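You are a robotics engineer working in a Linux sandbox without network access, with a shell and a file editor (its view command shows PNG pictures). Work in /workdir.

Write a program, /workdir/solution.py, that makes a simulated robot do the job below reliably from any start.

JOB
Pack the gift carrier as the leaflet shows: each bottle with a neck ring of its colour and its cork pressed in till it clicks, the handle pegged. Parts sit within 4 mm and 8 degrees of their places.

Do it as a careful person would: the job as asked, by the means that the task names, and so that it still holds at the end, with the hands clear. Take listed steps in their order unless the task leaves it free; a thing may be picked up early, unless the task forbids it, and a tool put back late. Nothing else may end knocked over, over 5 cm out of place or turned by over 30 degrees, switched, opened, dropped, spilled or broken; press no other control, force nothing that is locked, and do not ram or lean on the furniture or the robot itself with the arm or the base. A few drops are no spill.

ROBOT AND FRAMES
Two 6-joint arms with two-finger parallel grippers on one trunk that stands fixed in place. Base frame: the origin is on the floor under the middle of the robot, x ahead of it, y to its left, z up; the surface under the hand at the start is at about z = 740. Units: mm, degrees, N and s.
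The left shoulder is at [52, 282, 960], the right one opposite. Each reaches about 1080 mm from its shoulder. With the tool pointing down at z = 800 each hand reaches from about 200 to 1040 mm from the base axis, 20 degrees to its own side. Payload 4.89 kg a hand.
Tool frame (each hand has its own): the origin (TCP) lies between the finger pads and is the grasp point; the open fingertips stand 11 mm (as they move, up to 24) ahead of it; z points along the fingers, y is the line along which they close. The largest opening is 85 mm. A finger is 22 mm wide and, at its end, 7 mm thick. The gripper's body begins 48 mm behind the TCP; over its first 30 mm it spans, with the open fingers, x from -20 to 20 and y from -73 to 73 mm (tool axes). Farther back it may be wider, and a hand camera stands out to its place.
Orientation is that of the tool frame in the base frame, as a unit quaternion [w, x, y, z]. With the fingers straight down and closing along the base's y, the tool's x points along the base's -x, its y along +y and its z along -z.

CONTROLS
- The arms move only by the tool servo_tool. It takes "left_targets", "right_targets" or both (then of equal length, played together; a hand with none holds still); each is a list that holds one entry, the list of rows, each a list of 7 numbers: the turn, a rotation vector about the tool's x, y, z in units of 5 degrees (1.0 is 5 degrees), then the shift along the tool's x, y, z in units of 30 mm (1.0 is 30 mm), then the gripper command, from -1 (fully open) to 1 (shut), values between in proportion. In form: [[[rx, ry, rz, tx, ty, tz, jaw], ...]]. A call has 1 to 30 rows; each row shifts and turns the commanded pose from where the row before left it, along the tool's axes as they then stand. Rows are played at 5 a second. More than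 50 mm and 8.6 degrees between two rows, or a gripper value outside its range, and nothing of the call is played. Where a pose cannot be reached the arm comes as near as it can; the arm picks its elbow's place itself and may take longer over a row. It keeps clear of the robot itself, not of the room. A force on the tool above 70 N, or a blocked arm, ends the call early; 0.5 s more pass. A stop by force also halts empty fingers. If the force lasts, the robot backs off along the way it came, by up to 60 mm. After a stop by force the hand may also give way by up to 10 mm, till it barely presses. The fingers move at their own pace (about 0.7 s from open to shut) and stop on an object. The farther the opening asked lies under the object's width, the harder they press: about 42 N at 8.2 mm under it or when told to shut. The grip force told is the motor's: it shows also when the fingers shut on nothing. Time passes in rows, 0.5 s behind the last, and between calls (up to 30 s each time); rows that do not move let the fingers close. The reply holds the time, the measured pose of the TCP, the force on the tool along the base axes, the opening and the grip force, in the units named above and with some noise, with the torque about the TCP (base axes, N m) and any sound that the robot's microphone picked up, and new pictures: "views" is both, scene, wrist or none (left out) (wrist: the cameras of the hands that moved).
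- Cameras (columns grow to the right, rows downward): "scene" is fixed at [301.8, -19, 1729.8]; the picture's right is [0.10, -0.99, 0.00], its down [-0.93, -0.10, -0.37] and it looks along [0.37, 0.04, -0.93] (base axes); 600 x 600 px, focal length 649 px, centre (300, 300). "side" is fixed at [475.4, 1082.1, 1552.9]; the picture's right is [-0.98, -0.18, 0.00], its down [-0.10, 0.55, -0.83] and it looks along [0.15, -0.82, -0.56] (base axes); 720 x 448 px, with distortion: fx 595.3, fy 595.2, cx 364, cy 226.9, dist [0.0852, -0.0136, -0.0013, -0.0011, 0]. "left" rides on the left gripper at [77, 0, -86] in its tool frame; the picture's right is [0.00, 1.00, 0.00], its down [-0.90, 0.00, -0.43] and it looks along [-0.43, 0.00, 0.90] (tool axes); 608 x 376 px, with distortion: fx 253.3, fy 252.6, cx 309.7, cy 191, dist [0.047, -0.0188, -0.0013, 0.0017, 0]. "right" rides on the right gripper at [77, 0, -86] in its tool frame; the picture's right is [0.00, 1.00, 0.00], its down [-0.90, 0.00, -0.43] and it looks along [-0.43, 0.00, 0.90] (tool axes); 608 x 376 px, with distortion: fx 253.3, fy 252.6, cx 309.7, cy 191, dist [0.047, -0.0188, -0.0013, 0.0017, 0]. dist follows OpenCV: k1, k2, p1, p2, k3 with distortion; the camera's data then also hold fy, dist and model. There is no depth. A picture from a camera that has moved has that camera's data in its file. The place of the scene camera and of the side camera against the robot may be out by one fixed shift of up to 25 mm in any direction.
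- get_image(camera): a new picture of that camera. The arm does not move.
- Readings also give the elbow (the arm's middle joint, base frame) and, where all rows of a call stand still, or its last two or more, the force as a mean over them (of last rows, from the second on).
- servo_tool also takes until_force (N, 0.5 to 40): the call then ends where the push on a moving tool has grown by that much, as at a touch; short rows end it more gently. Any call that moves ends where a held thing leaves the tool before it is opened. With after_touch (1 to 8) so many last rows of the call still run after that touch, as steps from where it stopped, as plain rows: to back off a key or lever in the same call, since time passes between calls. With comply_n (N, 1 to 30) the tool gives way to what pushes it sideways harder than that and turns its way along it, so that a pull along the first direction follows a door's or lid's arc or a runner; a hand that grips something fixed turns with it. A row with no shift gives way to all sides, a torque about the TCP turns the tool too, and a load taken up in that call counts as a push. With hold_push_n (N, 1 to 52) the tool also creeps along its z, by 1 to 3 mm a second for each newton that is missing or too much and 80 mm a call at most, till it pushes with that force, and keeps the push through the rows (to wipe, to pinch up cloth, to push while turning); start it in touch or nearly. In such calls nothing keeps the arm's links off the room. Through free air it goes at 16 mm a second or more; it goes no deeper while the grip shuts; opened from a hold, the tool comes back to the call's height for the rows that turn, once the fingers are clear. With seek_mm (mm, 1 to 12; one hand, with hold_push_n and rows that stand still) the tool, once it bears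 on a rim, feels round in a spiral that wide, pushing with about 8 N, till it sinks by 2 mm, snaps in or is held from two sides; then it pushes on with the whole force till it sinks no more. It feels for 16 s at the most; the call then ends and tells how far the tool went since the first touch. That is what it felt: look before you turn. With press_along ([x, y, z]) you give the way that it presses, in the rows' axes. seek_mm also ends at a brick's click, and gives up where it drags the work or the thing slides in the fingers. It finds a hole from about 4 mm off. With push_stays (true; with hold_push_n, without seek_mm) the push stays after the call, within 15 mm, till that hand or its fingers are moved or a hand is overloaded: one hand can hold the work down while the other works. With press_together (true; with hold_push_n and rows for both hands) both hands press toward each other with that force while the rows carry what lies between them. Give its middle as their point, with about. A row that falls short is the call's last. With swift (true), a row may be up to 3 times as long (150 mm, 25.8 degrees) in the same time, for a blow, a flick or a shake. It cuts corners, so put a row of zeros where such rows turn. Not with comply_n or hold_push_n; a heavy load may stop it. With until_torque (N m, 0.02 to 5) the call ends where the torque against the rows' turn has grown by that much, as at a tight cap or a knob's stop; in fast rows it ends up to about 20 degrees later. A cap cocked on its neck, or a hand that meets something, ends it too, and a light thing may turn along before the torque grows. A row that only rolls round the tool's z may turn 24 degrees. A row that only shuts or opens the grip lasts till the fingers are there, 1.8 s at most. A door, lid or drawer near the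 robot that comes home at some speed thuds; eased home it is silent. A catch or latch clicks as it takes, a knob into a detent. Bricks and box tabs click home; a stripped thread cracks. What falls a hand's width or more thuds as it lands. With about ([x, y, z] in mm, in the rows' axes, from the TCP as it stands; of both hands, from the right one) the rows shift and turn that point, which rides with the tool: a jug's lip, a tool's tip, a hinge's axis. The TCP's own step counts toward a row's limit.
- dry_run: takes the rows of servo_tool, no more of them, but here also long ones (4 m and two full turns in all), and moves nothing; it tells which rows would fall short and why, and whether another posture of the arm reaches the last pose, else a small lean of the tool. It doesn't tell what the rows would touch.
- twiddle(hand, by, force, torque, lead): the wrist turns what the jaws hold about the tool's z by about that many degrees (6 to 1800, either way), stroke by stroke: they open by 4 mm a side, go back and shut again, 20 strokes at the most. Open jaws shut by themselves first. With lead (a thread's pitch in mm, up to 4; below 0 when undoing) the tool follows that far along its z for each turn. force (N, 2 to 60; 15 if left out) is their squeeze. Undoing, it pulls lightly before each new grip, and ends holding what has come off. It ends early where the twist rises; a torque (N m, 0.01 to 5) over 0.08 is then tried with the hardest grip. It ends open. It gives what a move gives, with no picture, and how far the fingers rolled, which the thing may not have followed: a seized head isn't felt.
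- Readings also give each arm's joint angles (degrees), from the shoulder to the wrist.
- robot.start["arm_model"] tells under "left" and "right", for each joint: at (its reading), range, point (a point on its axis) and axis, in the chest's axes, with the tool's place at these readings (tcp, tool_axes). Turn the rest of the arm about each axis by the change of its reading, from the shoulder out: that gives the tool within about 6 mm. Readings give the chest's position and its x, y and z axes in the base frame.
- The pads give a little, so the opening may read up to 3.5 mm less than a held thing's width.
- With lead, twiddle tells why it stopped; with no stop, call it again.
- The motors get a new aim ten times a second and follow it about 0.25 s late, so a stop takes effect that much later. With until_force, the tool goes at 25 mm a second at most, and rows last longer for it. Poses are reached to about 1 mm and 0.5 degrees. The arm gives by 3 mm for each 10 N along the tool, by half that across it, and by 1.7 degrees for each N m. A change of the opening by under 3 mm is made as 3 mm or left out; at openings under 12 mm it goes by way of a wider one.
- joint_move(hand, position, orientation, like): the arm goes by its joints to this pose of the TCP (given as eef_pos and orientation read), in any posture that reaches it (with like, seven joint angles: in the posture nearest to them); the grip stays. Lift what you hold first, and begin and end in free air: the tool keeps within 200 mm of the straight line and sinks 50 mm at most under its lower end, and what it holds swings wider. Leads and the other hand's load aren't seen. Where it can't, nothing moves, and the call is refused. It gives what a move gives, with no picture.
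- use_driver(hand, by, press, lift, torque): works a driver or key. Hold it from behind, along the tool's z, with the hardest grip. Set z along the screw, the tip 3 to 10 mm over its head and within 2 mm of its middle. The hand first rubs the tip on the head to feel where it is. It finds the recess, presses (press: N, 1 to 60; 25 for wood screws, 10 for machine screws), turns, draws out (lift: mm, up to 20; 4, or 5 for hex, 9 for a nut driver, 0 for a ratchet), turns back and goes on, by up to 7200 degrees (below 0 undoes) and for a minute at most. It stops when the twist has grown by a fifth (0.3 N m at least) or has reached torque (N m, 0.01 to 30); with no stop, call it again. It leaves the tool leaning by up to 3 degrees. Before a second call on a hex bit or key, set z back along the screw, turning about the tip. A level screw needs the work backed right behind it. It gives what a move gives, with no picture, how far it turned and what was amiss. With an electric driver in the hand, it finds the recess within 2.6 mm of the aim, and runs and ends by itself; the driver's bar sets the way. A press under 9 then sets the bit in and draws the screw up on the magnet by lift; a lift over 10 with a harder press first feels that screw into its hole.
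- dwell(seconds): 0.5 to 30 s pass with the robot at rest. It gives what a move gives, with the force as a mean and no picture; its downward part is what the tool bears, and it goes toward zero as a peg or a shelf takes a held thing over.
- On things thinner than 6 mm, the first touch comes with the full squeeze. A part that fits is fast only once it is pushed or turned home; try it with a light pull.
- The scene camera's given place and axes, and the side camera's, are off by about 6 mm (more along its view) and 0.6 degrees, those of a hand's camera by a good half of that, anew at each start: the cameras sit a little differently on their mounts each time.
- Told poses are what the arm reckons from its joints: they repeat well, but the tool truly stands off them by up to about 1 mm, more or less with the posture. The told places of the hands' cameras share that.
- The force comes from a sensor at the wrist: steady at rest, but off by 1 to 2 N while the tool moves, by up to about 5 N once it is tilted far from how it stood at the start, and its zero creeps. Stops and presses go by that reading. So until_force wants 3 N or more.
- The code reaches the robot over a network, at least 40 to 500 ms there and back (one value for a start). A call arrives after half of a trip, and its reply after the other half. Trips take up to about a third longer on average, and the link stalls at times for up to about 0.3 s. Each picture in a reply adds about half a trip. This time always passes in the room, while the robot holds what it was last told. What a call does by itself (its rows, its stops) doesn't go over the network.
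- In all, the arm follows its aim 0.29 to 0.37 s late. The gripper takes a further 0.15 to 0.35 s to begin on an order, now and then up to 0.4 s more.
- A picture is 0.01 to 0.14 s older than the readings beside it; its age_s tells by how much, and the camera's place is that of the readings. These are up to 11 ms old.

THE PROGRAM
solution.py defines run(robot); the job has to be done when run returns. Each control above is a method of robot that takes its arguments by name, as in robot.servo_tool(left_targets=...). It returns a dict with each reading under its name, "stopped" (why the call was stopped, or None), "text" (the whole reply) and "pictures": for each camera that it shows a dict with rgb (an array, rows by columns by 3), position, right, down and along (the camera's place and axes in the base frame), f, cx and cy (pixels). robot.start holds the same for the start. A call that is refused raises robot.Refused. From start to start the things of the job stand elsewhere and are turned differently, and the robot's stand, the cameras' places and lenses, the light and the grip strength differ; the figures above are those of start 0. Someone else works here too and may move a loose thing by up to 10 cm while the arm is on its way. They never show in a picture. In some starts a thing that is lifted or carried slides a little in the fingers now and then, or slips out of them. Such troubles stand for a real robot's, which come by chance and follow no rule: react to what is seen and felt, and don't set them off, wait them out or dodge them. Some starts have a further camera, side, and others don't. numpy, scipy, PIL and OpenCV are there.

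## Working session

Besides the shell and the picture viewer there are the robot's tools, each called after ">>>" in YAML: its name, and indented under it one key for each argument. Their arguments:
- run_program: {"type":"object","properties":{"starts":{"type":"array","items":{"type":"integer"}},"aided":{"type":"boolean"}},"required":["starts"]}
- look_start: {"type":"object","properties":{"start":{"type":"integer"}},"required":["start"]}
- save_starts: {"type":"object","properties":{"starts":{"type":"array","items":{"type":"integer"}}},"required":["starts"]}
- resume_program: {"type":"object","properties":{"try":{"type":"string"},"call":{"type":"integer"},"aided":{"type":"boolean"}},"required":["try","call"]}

Start 0 reads:
time_s: 0.0
left_eef_pos: [640.3, 252.9, 1104.1]
left_orientation: [0.001, 0.0, 1.0, 0.0]
left_ft_force: [0.0, 0.0, 0.0]
left_ft_torque: [0.0, 0.0, 0.0]
left_gripper_width: 85.3
left_finger_force: 0.1
left_joint angles: [3.2, 13.3, 0.0, 80.8, 94.2, 90.0, 3.3]
left_elbow: [157.0, 406.9, 1374.0]
right_eef_pos: [547.1, -259.1, 1081.0]
right_orientation: [0.0, 0.0, 1.0, 0.0]
right_ft_force: [0.0, 0.0, 0.0]
right_ft_torque: [0.0, 0.0, 0.0]
right_gripper_width: 85.3
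right_finger_force: 0.0
right_joint angles: [3.2, 1.1, 0.0, 98.0, 99.1, 90.0, 3.2]
right_elbow: [67.9, -413.0, 1385.0]
chest position: [0.1, -0.0, 960.1]
chest axes: [[1.0, -0.0002, 0.0], [0.0002, 1.0, 0.0], [0.0, 0.0, 1.0]]
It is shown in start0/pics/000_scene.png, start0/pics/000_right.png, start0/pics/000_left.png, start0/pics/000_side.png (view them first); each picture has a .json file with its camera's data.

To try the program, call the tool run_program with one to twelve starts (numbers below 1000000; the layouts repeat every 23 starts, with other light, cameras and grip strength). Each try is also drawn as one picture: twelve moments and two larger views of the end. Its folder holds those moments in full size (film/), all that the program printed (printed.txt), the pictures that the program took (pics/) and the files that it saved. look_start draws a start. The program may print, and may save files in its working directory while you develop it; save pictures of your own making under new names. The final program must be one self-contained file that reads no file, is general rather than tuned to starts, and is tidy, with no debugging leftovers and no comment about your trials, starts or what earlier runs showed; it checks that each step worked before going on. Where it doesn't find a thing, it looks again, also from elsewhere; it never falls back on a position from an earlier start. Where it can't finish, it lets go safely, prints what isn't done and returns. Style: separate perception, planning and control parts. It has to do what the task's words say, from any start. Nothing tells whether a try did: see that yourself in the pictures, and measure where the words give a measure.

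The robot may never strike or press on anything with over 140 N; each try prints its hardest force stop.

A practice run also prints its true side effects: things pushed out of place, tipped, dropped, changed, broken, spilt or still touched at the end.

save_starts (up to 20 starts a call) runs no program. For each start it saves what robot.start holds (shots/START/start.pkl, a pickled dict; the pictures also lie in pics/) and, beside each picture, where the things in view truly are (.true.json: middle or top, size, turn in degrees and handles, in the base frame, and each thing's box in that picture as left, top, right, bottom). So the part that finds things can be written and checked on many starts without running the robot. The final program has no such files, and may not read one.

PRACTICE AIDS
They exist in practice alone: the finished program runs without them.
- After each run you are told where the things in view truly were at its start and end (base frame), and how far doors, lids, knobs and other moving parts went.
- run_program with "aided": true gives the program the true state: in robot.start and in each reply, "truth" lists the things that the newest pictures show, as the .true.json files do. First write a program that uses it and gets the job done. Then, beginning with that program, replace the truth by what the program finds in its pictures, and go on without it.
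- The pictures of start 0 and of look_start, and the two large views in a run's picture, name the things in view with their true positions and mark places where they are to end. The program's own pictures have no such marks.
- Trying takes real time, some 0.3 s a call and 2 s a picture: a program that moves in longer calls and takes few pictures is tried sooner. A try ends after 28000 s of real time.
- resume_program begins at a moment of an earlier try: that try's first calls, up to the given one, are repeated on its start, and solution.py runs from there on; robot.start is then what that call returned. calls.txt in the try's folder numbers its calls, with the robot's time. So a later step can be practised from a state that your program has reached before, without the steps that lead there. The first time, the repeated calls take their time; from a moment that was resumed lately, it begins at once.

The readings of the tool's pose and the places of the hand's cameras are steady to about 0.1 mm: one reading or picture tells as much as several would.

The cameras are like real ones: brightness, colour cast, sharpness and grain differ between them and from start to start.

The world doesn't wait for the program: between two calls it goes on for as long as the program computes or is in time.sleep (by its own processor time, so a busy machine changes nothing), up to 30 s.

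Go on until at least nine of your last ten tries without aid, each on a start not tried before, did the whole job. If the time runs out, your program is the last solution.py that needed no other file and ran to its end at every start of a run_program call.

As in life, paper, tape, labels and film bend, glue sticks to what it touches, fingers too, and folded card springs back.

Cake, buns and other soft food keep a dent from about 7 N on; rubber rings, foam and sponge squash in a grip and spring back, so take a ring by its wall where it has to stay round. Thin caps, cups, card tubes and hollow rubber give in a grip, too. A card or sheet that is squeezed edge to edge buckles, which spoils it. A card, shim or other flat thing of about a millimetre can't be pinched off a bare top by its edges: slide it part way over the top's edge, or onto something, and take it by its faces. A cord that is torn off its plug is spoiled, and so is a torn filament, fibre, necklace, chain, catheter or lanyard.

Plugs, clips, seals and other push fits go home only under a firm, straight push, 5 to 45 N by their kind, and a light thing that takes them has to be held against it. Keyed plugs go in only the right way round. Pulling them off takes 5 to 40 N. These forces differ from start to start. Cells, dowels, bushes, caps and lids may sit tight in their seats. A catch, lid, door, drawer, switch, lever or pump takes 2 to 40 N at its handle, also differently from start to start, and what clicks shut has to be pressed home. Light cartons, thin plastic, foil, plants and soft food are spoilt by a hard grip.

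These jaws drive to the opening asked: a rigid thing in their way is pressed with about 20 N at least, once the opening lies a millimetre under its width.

```bash
cd /workdir; ls -laR . | head -50; cat start0/pics/*.json; nproc; free -g; python3 -V; pip list 2>/dev/null
```

```text
.:
total 16
drwxr-xr-x  4 agent agent 4096 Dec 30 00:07 .
drwxr-xr-x 22 root  root  4096 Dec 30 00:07 ..
drwxr-xr-x  2 agent agent 4096 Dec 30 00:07 pics
drwxr-xr-x  3 agent agent 4096 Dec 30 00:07 start0

./pics:
total 8
drwxr-xr-x 2 agent agent 4096 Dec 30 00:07 .
drwxr-xr-x 4 agent agent 4096 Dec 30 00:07 ..

./start0:
total 12
drwxr-xr-x 3 agent agent 4096 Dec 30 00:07 .
drwxr-xr-x 4 agent agent 4096 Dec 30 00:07 ..
drwxr-xr-x 2 agent agent 4096 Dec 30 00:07 pics

./start0/pics:
total 1612
drwxr-xr-x 2 agent agent   4096 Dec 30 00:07 .
drwxr-xr-x 3 agent agent   4096 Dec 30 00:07 ..
-rw-r--r-- 1 agent agent    273 Jan  1  1970 000_left.json
-rw-r--r-- 1 agent agent 346532 Jan  1  1970 000_left.png
-rw-r--r-- 1 agent agent    268 Jan  1  1970 000_right.json
-rw-r--r-- 1 agent agent 339161 Jan  1  1970 000_right.png
-rw-r--r-- 1 agent agent    196 Jan  1  1970 000_scene.json
-rw-r--r-- 1 agent agent 500385 Jan  1  1970 000_scene.png
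-rw-r--r-- 1 agent agent    278 Jan  1  1970 000_side.json
-rw-r--r-- 1 agent agent 430956 Jan  1  1970 000_side.png
{"position": [563.7, 253.0, 1188.7], "right": [-0.0002, 1.0, -0.0008], "down": [0.9027, 0.0005, 0.4303], "along": [0.4303, -0.0005, -0.9027], "f": 253.3, "cx": 309.7, "cy": 191.0, "fy": 252.6, "dist": [0.047, -0.0188, -0.0013, 0.0017, 0], "model": "radial", "age_s": 0.111}{"position": [470.8, -259.0, 1167.2], "right": [0.0004, 1.0, -0.0012], "down": [0.9034, 0.0, 0.4289], "along": [0.4289, -0.0013, -0.9034], "f": 253.3, "cx": 309.7, "cy": 191.0, "fy": 252.6, "dist": [0.047, -0.0188, -0.0013, 0.0017, 0], "model": "radial", "age_s": 0.1}{"position": [301.8, -19.0, 1729.8], "right": [0.1044, -0.9945, 0.0], "down": [-0.9251, -0.0971, -0.3672], "along": [0.3652, 0.0383, -0.9301], "f": 649.2, "cx": 300.0, "cy": 300.0, "age_s": 0.088}{"position": [475.4, 1082.1, 1552.9], "right": [-0.9839, -0.1785, 0.0], "down": [-0.0992, 0.5469, -0.8313], "along": [0.1484, -0.8179, -0.5559], "f": 595.3, "cx": 364.0, "cy": 226.9, "fy": 595.2, "dist": [0.0852, -0.0136, -0.0013, -0.0011, 0], "model": "radial", "age_s": 0.093}2
               total        used        free      shared  buff/cache   available
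Mem:               3           0           3           0           0           3
Swap:              0           0           0
Python 3.13.15
```

View /workdir/start0/pics/000_scene.png

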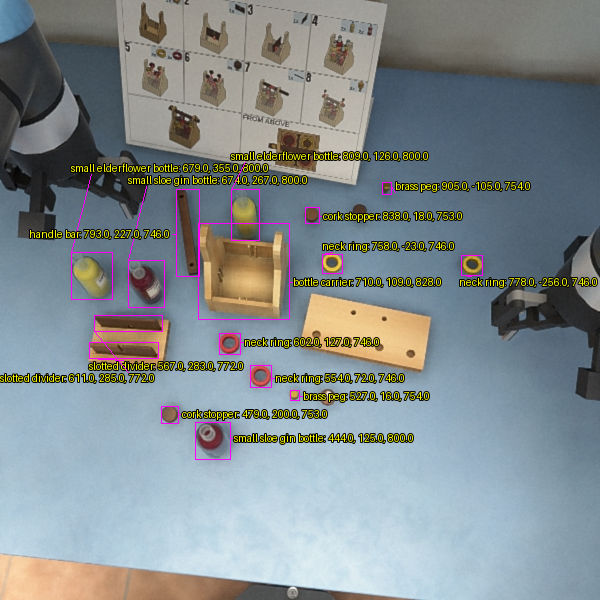

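View /workdir/start0/pics/000_right.png

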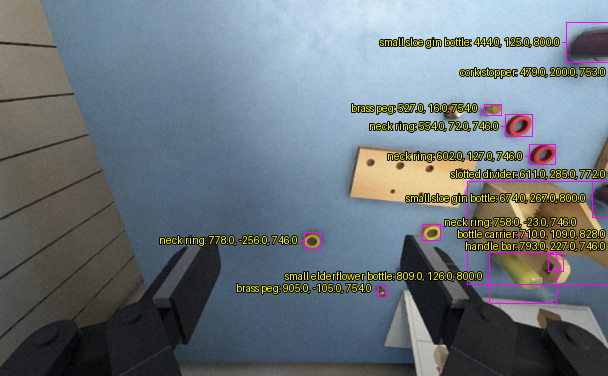

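View /workdir/start0/pics/000_left.png

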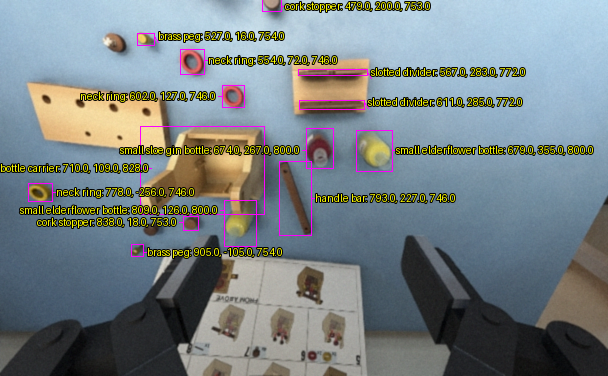

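View /workdir/start0/pics/000_side.png

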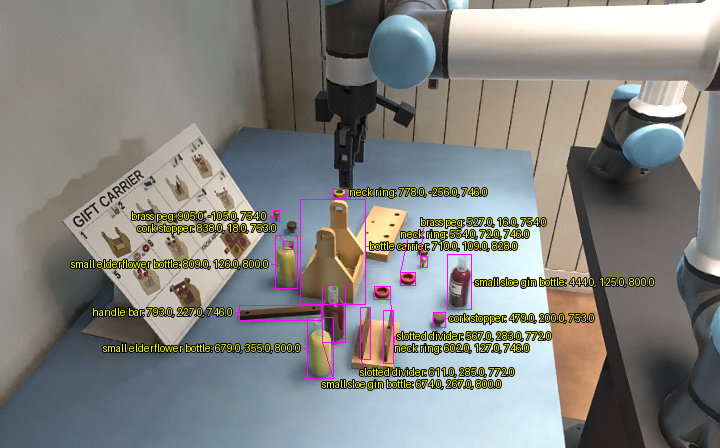

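>>> save_starts:
  starts: [0,1,2,3,4,5,6,7,8,9,10,11,12,13,14,15,16,17,18,19]

```text
shots/0: start.pkl, pics/000_scene.true.json, pics/000_right.true.json, pics/000_left.true.json, pics/000_side.true.json
shots/1: start.pkl, 
shots/2: start.pkl, pics/000_scene.true.json, pics/000_right.true.json, pics/000_left.true.json, pics/000_side.true.json
shots/3: start.pkl, pics/000_scene.true.json, pics/000_right.true.json, pics/000_left.true.json, pics/000_side.true.json
shots/4: start.pkl, pics/000_scene.true.json, pics/000_right.true.json, pics/000_left.true.json, pics/000_side.true.json
shots/5: start.pkl, pics/000_scene.true.json, pics/000_right.true.json, pics/000_left.true.json, pics/000_side.true.json
shots/6: start.pkl, pics/000_scene.true.json, pics/000_right.true.json, pics/000_left.true.json, pics/000_side.true.json
shots/7: start.pkl, pics/000_scene.true.json, pics/000_right.true.json, pics/000_left.true.json, pics/000_side.true.json
shots/8: start.pkl, pics/000_scene.true.json, pics/000_right.true.json, pics/000_left.true.json, pics/000_side.true.json
shots/9: start.pkl, pics/000_scene.true.json, pics/000_right.true.json, pics/000_left.true.json, pics/000_side.true.json
shots/10: start.pkl, pics/000_scene.true.json, pics/000_right.true.json, pics/000_left.true.json, pics/000_side.true.json
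shots/11: start.pkl, pics/000_scene.true.json, pics/000_right.true.json, pics/000_left.true.json, pics/000_side.true.json
shots/12: start.pkl, pics/000_scene.true.json, pics/000_right.true.json, pics/000_left.true.json, pics/000_side.true.json
shots/13: start.pkl, 
shots/14: start.pkl, 
shots/15: start.pkl, 
shots/16: start.pkl, pics/000_scene.true.json, pics/000_right.true.json, pics/000_left.true.json, pics/000_side.true.json
shots/17: start.pkl, 
shots/18: start.pkl, 
shots/19: start.pkl, 
```

```bash
cd /workdir; ls -R shots/0 shots/1; cat shots/0/pics/000_scene.true.json; echo; python3 -c "
import pickle
d=pickle.load(open('shots/0/start.pkl','rb'))
for k,v in d.items():
    if k=='pictures':
        for kk,vv in v.items(): print(kk,{a:(b if a!='rgb' else b.shape) for a,b in vv.items()})
    else: print(k,repr(v))
"; python3 -c "
import numpy,scipy,cv2,PIL;print(numpy.__version__,scipy.__version__,cv2.__version__,PIL.__version__)"; python3 -c "import matplotlib"; python3 -c "import sklearn"; python3 -c "import torch"; which gcc g++ cc
```

```text
shots/0:
pics
start.pkl

shots/0/pics:
000_left.json
000_left.png
000_left.true.json
000_right.json
000_right.png
000_right.true.json
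000_scene.json
000_scene.png
000_scene.true.json
000_side.json
000_side.png
000_side.true.json

shots/1:
pics
start.pkl

shots/1/pics:
000_left.json
000_left.png
000_right.json
000_right.png
000_scene.json
000_scene.png
000_side.json
000_side.png
{"time_s": 0.0, "things": [{"name": "bottle carrier", "centre": [710.0, 109.0, 828.0], "size": [116.0, 110.0, 176.0], "yaw": -91.0, "tilt": 0, "foot_top_z": [740.0, 916.0], "box": [198, 223, 289, 319]}, {"name": "slotted divider", "centre": [567.0, 283.0, 772.0], "size": [95.0, 5.0, 52.0], "yaw": -88.0, "tilt": 0, "foot_top_z": [746.0, 798.0], "box": [89, 342, 158, 358]}, {"name": "slotted divider", "centre": [611.0, 285.0, 772.0], "size": [95.0, 5.0, 52.0], "yaw": -88.0, "tilt": 180, "foot_top_z": [746.0, 798.0], "box": [94, 315, 162, 331]}, {"name": "small sloe gin bottle", "centre": [444.0, 125.0, 800.0], "size": [42.0, 42.0, 120.0], "yaw": 120.0, "tilt": 0, "foot_top_z": [740.0, 860.0], "box": [195, 422, 230, 459]}, {"name": "neck ring", "centre": [554.0, 72.0, 746.0], "size": [32.0, 32.0, 12.0], "yaw": 163.0, "tilt": 0, "foot_top_z": [740.0, 752.0], "box": [250, 365, 271, 387]}, {"name": "small sloe gin bottle", "centre": [674.0, 267.0, 800.0], "size": [42.0, 42.0, 120.0], "yaw": 6.0, "tilt": 0, "foot_top_z": [740.0, 860.0], "box": [128, 260, 164, 307]}, {"name": "neck ring", "centre": [602.0, 127.0, 746.0], "size": [32.0, 32.0, 12.0], "yaw": -97.0, "tilt": 0, "foot_top_z": [740.0, 752.0], "box": [219, 333, 240, 354]}, {"name": "small elderflower bottle", "centre": [679.0, 355.0, 800.0], "size": [42.0, 42.0, 120.0], "yaw": 24.0, "tilt": 0, "foot_top_z": [740.0, 860.0], "box": [71, 252, 112, 299]}, {"name": "neck ring", "centre": [758.0, -23.0, 746.0], "size": [32.0, 32.0, 12.0], "yaw": -81.0, "tilt": 0, "foot_top_z": [740.0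, 752.0], "box": [322, 254, 342, 273]}, {"name": "small elderflower bottle", "centre": [809.0, 126.0, 800.0], "size": [42.0, 42.0, 120.0], "yaw": 90.0, "tilt": 0, "foot_top_z": [740.0, 860.0], "box": [231, 189, 259, 240]}, {"name": "neck ring", "centre": [778.0, -256.0, 746.0], "size": [32.0, 32.0, 12.0], "yaw": -109.0, "tilt": 0, "foot_top_z": [740.0, 752.0], "box": [461, 255, 482, 275]}, {"name": "handle bar", "centre": [793.0, 227.0, 746.0], "size": [162.0, 16.0, 12.0], "yaw": -163.0, "tilt": 0, "foot_top_z": [740.0, 752.0], "box": [176, 189, 199, 276]}, {"name": "brass peg", "centre": [905.0, -105.0, 754.0], "size": [14.0, 14.0, 28.0], "yaw": -73.0, "tilt": 0, "foot_top_z": [740.0, 767.0], "box": [382, 182, 391, 194]}, {"name": "brass peg", "centre": [527.0, 16.0, 754.0], "size": [14.0, 14.0, 28.0], "yaw": -99.0, "tilt": 0, "foot_top_z": [740.0, 767.0], "box": [290, 390, 299, 400]}, {"name": "cork stopper", "centre": [838.0, 18.0, 753.0], "size": [24.0, 24.0, 26.0], "yaw": -101.0, "tilt": 0, "foot_top_z": [740.0, 766.0], "box": [305, 207, 319, 223]}, {"name": "cork stopper", "centre": [479.0, 200.0, 753.0], "size": [24.0, 24.0, 26.0], "yaw": -5.0, "tilt": 0, "foot_top_z": [740.0, 766.0], "box": [161, 406, 178, 423]}]}
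stopped None
text 'time_s: 0.0\nleft_eef_pos: [640.3, 252.9, 1104.1]\nleft_orientation: [0.001, 0.0, 1.0, 0.0]\nleft_ft_force: [0.0, 0.0, 0.0]\nleft_ft_torque: [0.0, 0.0, 0.0]\nleft_gripper_width: 85.3\nleft_finger_force: 0.1\nleft_joint angles: [3.2, 13.3, 0.0, 80.8, 94.2, 90.0, 3.3]\nleft_elbow: [157.0, 406.9, 1374.0]\nright_eef_pos: [547.1, -259.1, 1081.0]\nright_orientation: [0.0, 0.0, 1.0, 0.0]\nright_ft_force: [0.0, 0.0, 0.0]\nright_ft_torque: [0.0, 0.0, 0.0]\nright_gripper_width: 85.3\nright_finger_force: 0.0\nright_joint angles: [3.2, 1.1, 0.0, 98.0, 99.1, 90.0, 3.2]\nright_elbow: [67.9, -413.0, 1385.0]\nchest position: [0.1, -0.0, 960.1]\nchest axes: [[1.0, -0.0002, 0.0], [0.0002, 1.0, 0.0], [0.0, 0.0, 1.0]]'
time_s 0.0
left_eef_pos [640.3, 252.9, 1104.1]
left_orientation [0.001, 0.0, 1.0, 0.0]
left_ft_force [0.0, 0.0, 0.0]
left_ft_torque [0.0, 0.0, 0.0]
left_gripper_width 85.3
left_finger_force 0.1
left_joint angles [3.2, 13.3, 0.0, 80.8, 94.2, 90.0, 3.3]
left_elbow [157.0, 406.9, 1374.0]
right_eef_pos [547.1, -259.1, 1081.0]
right_orientation [0.0, 0.0, 1.0, 0.0]
right_ft_force [0.0, 0.0, 0.0]
right_ft_torque [0.0, 0.0, 0.0]
right_gripper_width 85.3
right_finger_force 0.0
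right_joint angles [3.2, 1.1, 0.0, 98.0, 99.1, 90.0, 3.2]
right_elbow [67.9, -413.0, 1385.0]
chest position [0.1, -0.0, 960.1]
chest axes [[1.0, -0.0002, 0.0], [0.0002, 1.0, 0.0], [0.0, 0.0, 1.0]]
scene {'position': array([ 301.8,  -19. , 1729.8]), 'right': array([ 0.1044, -0.9945,  0.    ]), 'down': array([-0.9251, -0.0971, -0.3672]), 'along': array([ 0.3652,  0.0383, -0.9301]), 'f': 649.2, 'cx': 300.0, 'cy': 300.0, 'age_s': 0.088, 'rgb': (600, 600, 3)}
right {'position': array([ 470.8, -259. , 1167.2]), 'right': array([ 4.0e-04,  1.0e+00, -1.2e-03]), 'down': array([0.9034, 0.    , 0.4289]), 'along': array([ 0.4289, -0.0013, -0.9034]), 'f': 253.3, 'cx': 309.7, 'cy': 191.0, 'fy': 252.6, 'dist': array([ 0.047 , -0.0188, -0.0013,  0.0017,  0.    ]), 'model': 'radial', 'age_s': 0.1, 'rgb': (376, 608, 3)}
left {'position': array([ 563.7,  253. , 1188.7]), 'right': array([-2.e-04,  1.e+00, -8.e-04]), 'down': array([9.027e-01, 5.000e-04, 4.303e-01]), 'along': array([ 4.303e-01, -5.000e-04, -9.027e-01]), 'f': 253.3, 'cx': 309.7, 'cy': 191.0, 'fy': 252.6, 'dist': array([ 0.047 , -0.0188, -0.0013,  0.0017,  0.    ]), 'model': 'radial', 'age_s': 0.111, 'rgb': (376, 608, 3)}
side {'position': array([ 475.4, 1082.1, 1552.9]), 'right': array([-0.9839, -0.1785,  0.    ]), 'down': array([-0.0992,  0.5469, -0.8313]), 'along': array([ 0.1484, -0.8179, -0.5559]), 'f': 595.3, 'cx': 364.0, 'cy': 226.9, 'fy': 595.2, 'dist': array([ 0.0852, -0.0136, -0.0013, -0.0011,  0.    ]), 'model': 'radial', 'age_s': 0.093, 'rgb': (448, 720, 3)}
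arm_model {'left': {'at': [3.23, 13.26, 0.0, 80.82, 94.17, 90.01, 3.26], 'range': [[-170.0, 170.0], [-95.0, 112.0], [0.0, 0.0], [2.0, 164.0], [-66.0, 273.0], [-170.0, 170.0], [-175.0, 175.0]], 'point': [[60.0, 420.0, 0.0], [52.2, 282.2, 0.0], [52.2, 282.2, 0.0], [156.9, 407.5, 413.7], [547.3, 385.5, 385.8], [540.2, 258.7, 385.8], [640.2, 253.0, 285.9]], 'axis': [[0.0, 0.0, -1.0], [0.0564, 0.9984, 0.0], [0.0, 0.0, 0.0], [0.0564, 0.9984, 0.0], [-0.0564, -0.9984, 0.0], [0.9984, -0.0564, 0.0015], [-0.0015, 0.0, 1.0]], 'slides': [False, False, False, False, False, False, False], 'tcp': [640.4, 253.0, 143.9], 'tool_axes': [[-1.0, -0.0005, -0.0015], [-0.0005, 1.0, 0.0], [0.0015, 0.0, -1.0]]}, 'right': {'at': [3.16, 1.12, 0.0, 97.97, 99.1, 90.02, 3.16], 'range': [[-170.0, 170.0], [-95.0, 112.0], [0.0, 0.0], [2.0, 164.0], [-66.0, 273.0], [-170.0, 170.0], [-175.0, 175.0]], 'point': [[60.0, -420.0, 0.0], [52.4, -282.2, 0.0], [52.4, -282.2, 0.0], [67.9, -412.6, 424.9], [454.4, -391.3, 362.9], [447.4, -264.4, 362.9], [547.3, -259.0, 262.9]], 'axis': [[0.0, 0.0, 1.0], [-0.055, 0.9985, 0.0], [0.0, 0.0, 0.0], [-0.055, 0.9985, 0.0], [0.055, -0.9985, 0.0], [-0.9985, -0.055, 0.0], [0.0, -0.0004, -1.0]], 'slides': [False, False, False, False, False, False, False], 'tcp': [547.3, -259.0, 120.9], 'tool_axes': [[-1.0, 0.0001, 0.0], [0.0001, 1.0, -0.0004], [0.0, -0.0004, -1.0]]}}
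2.3.5 1.16.1 4.12.0 12.3.0Traceback (most recent call last):
  File "<string>", line 1, in <module>
    import matplotlib
ModuleNotFoundError: No module named 'matplotlib'
Traceback (most recent call last):
  File "<string>", line 1, in <module>
    import sklearn
ModuleNotFoundError: No module named 'sklearn'
Traceback (most recent call last):
  File "<string>", line 1, in <module>
    import torch
ModuleNotFoundError: No module named 'torch'
which: no gcc in (/usr/local/sbin:/usr/local/bin:/usr/sbin:/usr/bin:/sbin:/bin)
which: no g++ in (/usr/local/sbin:/usr/local/bin:/usr/sbin:/usr/bin:/sbin:/bin)
which: no cc in (/usr/local/sbin:/usr/local/bin:/usr/sbin:/usr/bin:/sbin:/bin)
```

>>> save_starts:
  starts: [20,21,22,23,24,25,26,27,28,29,30,31,32,33,34,35,36,37,38,39]

```text
shots/20: start.pkl, 
shots/21: start.pkl, pics/000_scene.true.json, pics/000_right.true.json, pics/000_left.true.json, pics/000_side.true.json
shots/22: start.pkl, pics/000_scene.true.json, pics/000_right.true.json, pics/000_left.true.json, pics/000_side.true.json
shots/23: start.pkl, pics/000_scene.true.json, pics/000_right.true.json, pics/000_left.true.json, pics/000_side.true.json
shots/24: start.pkl, 
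shots/25: start.pkl, pics/000_scene.true.json, pics/000_right.true.json, pics/000_left.true.json, pics/000_side.true.json
shots/26: start.pkl, pics/000_scene.true.json, pics/000_right.true.json, pics/000_left.true.json, pics/000_side.true.json
shots/27: start.pkl, pics/000_scene.true.json, pics/000_right.true.json, pics/000_left.true.json, pics/000_side.true.json
shots/28: start.pkl, pics/000_scene.true.json, pics/000_right.true.json, pics/000_left.true.json, pics/000_side.true.json
shots/29: start.pkl, pics/000_scene.true.json, pics/000_right.true.json, pics/000_left.true.json, pics/000_side.true.json
shots/30: start.pkl, pics/000_scene.true.json, pics/000_right.true.json, pics/000_left.true.json, pics/000_side.true.json
shots/31: start.pkl, pics/000_scene.true.json, pics/000_right.true.json, pics/000_left.true.json, pics/000_side.true.json
shots/32: start.pkl, pics/000_scene.true.json, pics/000_right.true.json, pics/000_left.true.json, pics/000_side.true.json
shots/33: start.pkl, pics/000_scene.true.json, pics/000_right.true.json, pics/000_left.true.json, pics/000_side.true.json
shots/34: start.pkl, pics/000_scene.true.json, pics/000_right.true.json, pics/000_left.true.json, pics/000_side.true.json
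shots/35: start.pkl, pics/000_scene.true.json, pics/000_right.true.json, pics/000_left.true.json, pics/000_side.true.json
shots/36: start.pkl, 
shots/37: start.pkl, 
shots/38: start.pkl, 
shots/39: start.pkl, pics/000_scene.true.json, pics/000_right.true.json, pics/000_left.true.json, pics/000_side.true.json
```

```bash
cd /workdir; mkdir -p v; cat > mont.py <<'E'
import sys,cv2,numpy as np
def mont(files,out,cols,scale=1.0):
    ims=[cv2.imread(f) if isinstance(f,str) else f for f in files]
    h=max(i.shape[0] for i in ims); w=max(i.shape[1] for i in ims)
    rows=(len(ims)+cols-1)//cols
    M=np.zeros((rows*h,cols*w,3),np.uint8)
    for k,i in enumerate(ims):
        M[(k//cols)*h:(k//cols)*h+i.shape[0],(k%cols)*w:(k%cols)*w+i.shape[1]]=i
    if scale!=1: M=cv2.resize(M,None,fx=scale,fy=scale,interpolation=cv2.INTER_CUBIC if scale>1 else cv2.INTER_AREA)
    cv2.imwrite(out,M)
if __name__=='__main__':
    mont(sys.argv[4:],sys.argv[1],int(sys.argv[2]),float(sys.argv[3]))
E
python3 mont.py v/a.png 3 1 shots/{0,1,2,3,4,5}/pics/000_scene.png; python3 mont.py v/b.png 1 2.5 shots/0/pics/000_scene.png
```

```text
(no output)
```

View /workdir/v/a.png

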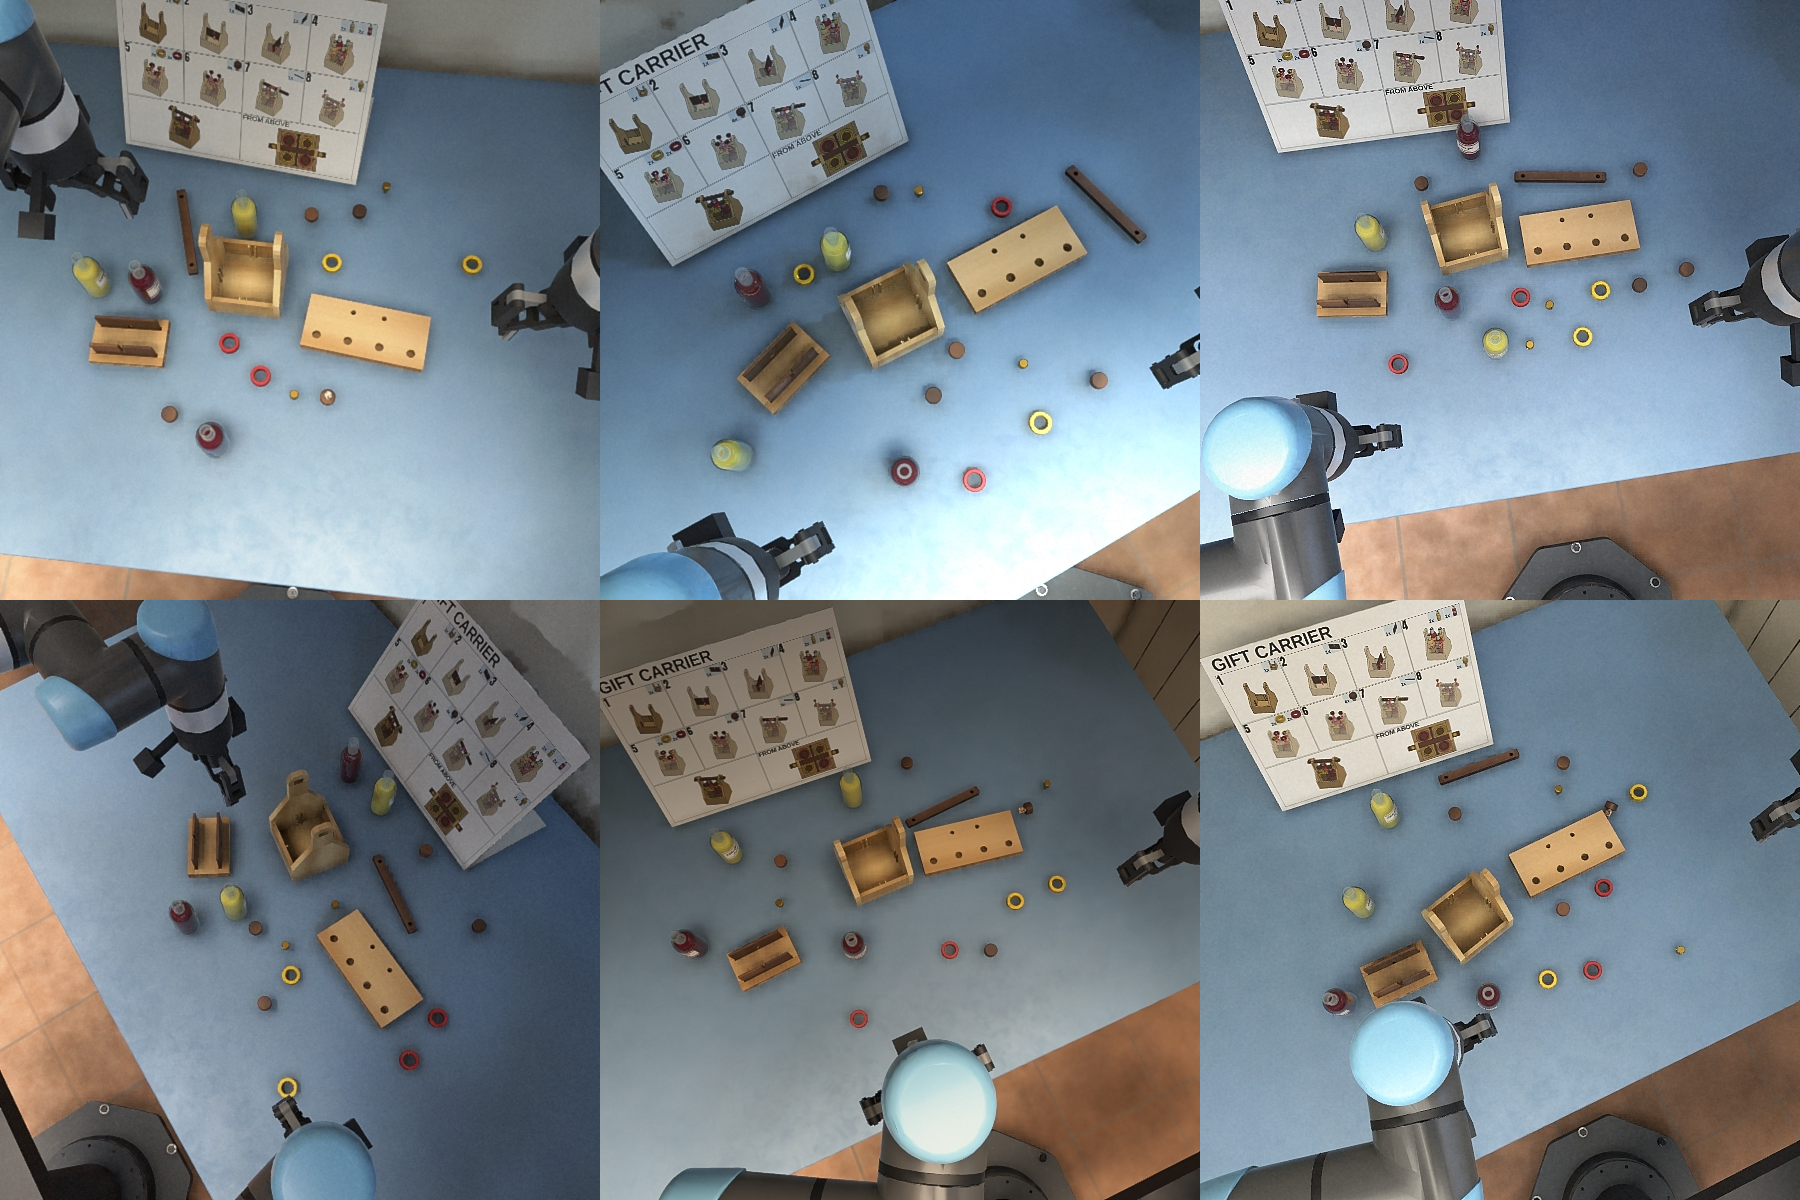

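View /workdir/v/b.png

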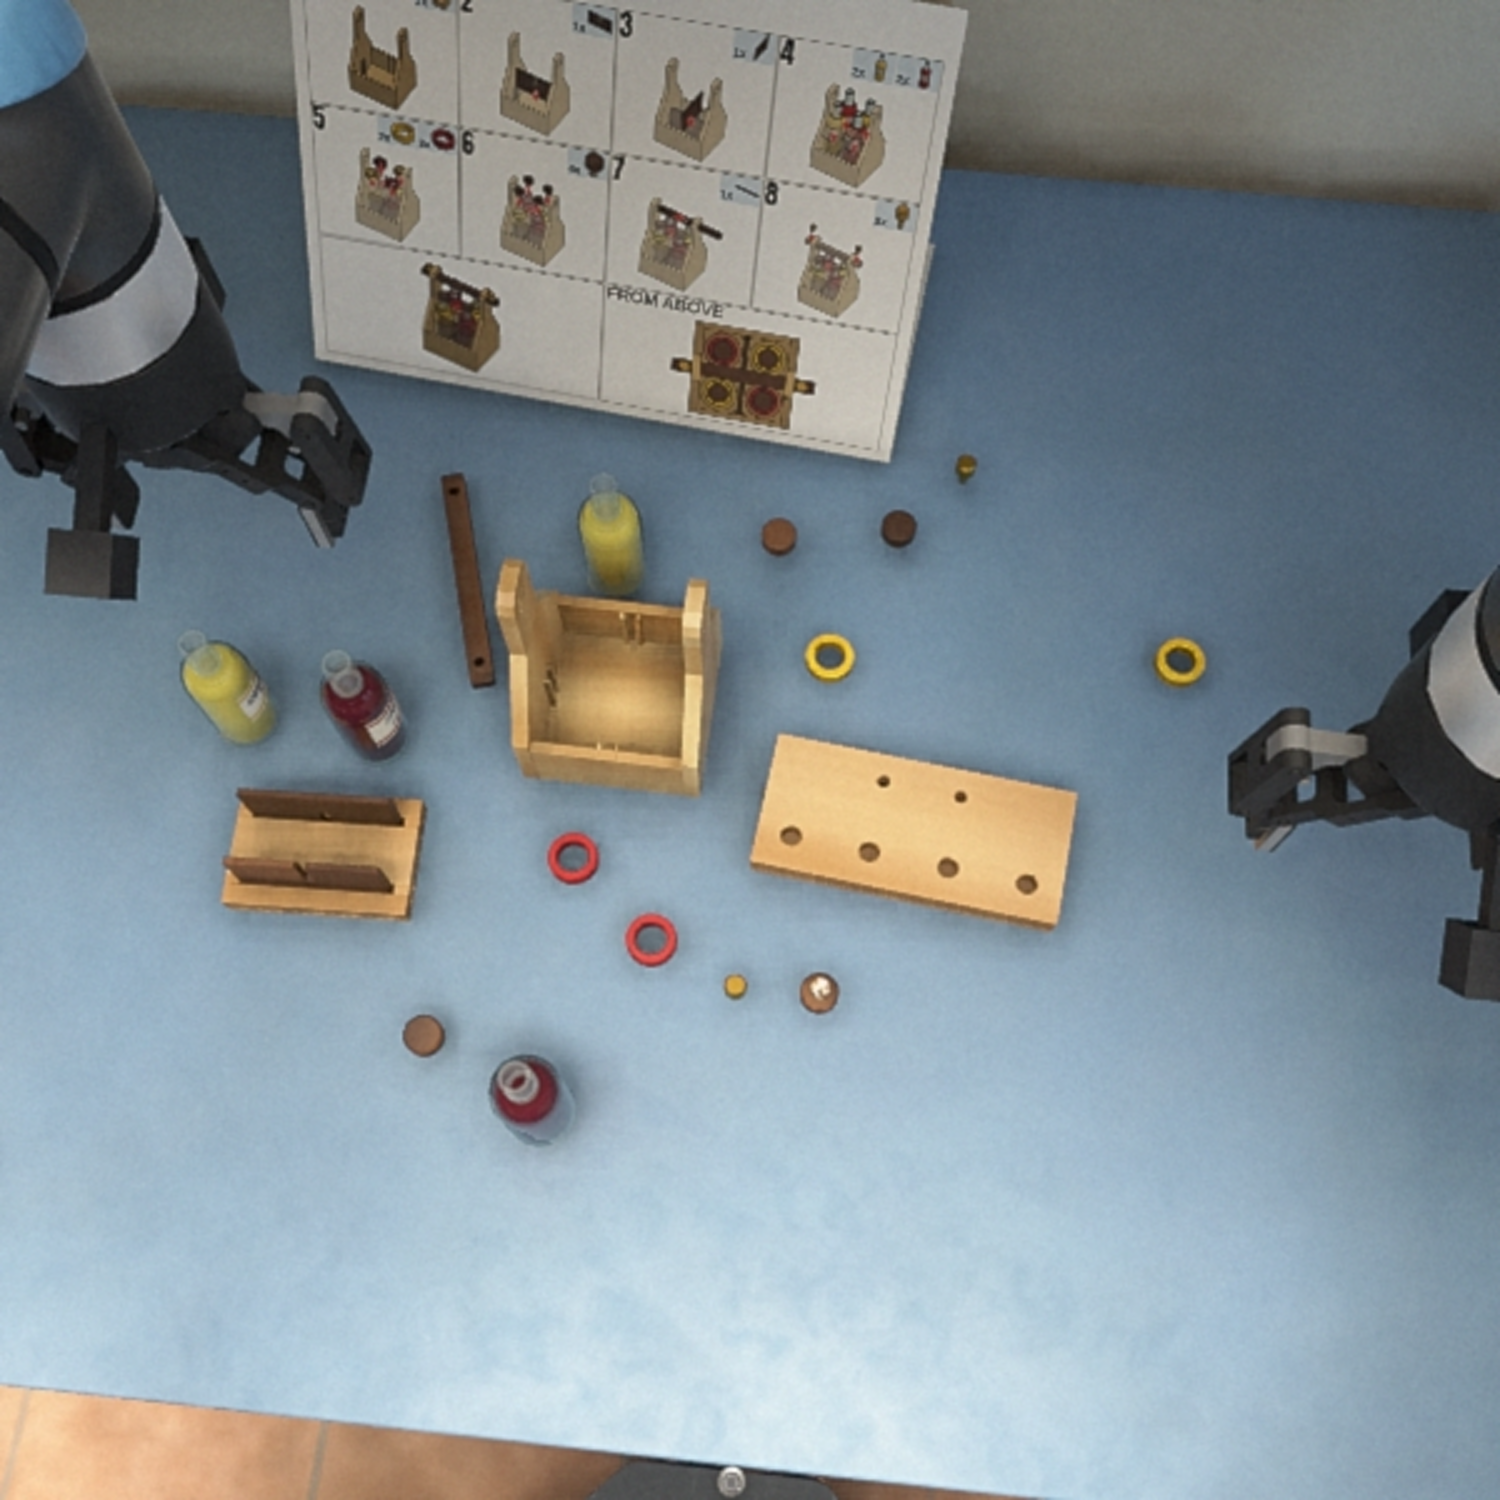

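```bash
cd /workdir; python3 mont.py v/a.png 3 1 shots/{6,7,8,9,10,11}/pics/000_scene.png;  python3 mont.py v/b.png 3 1 shots/{12,13,14,15,16,17}/pics/000_scene.png; python3 mont.py v/c.png 3 1 shots/{18,19,20,21,22,23}/pics/000_scene.png
```

```text
(no output)
```

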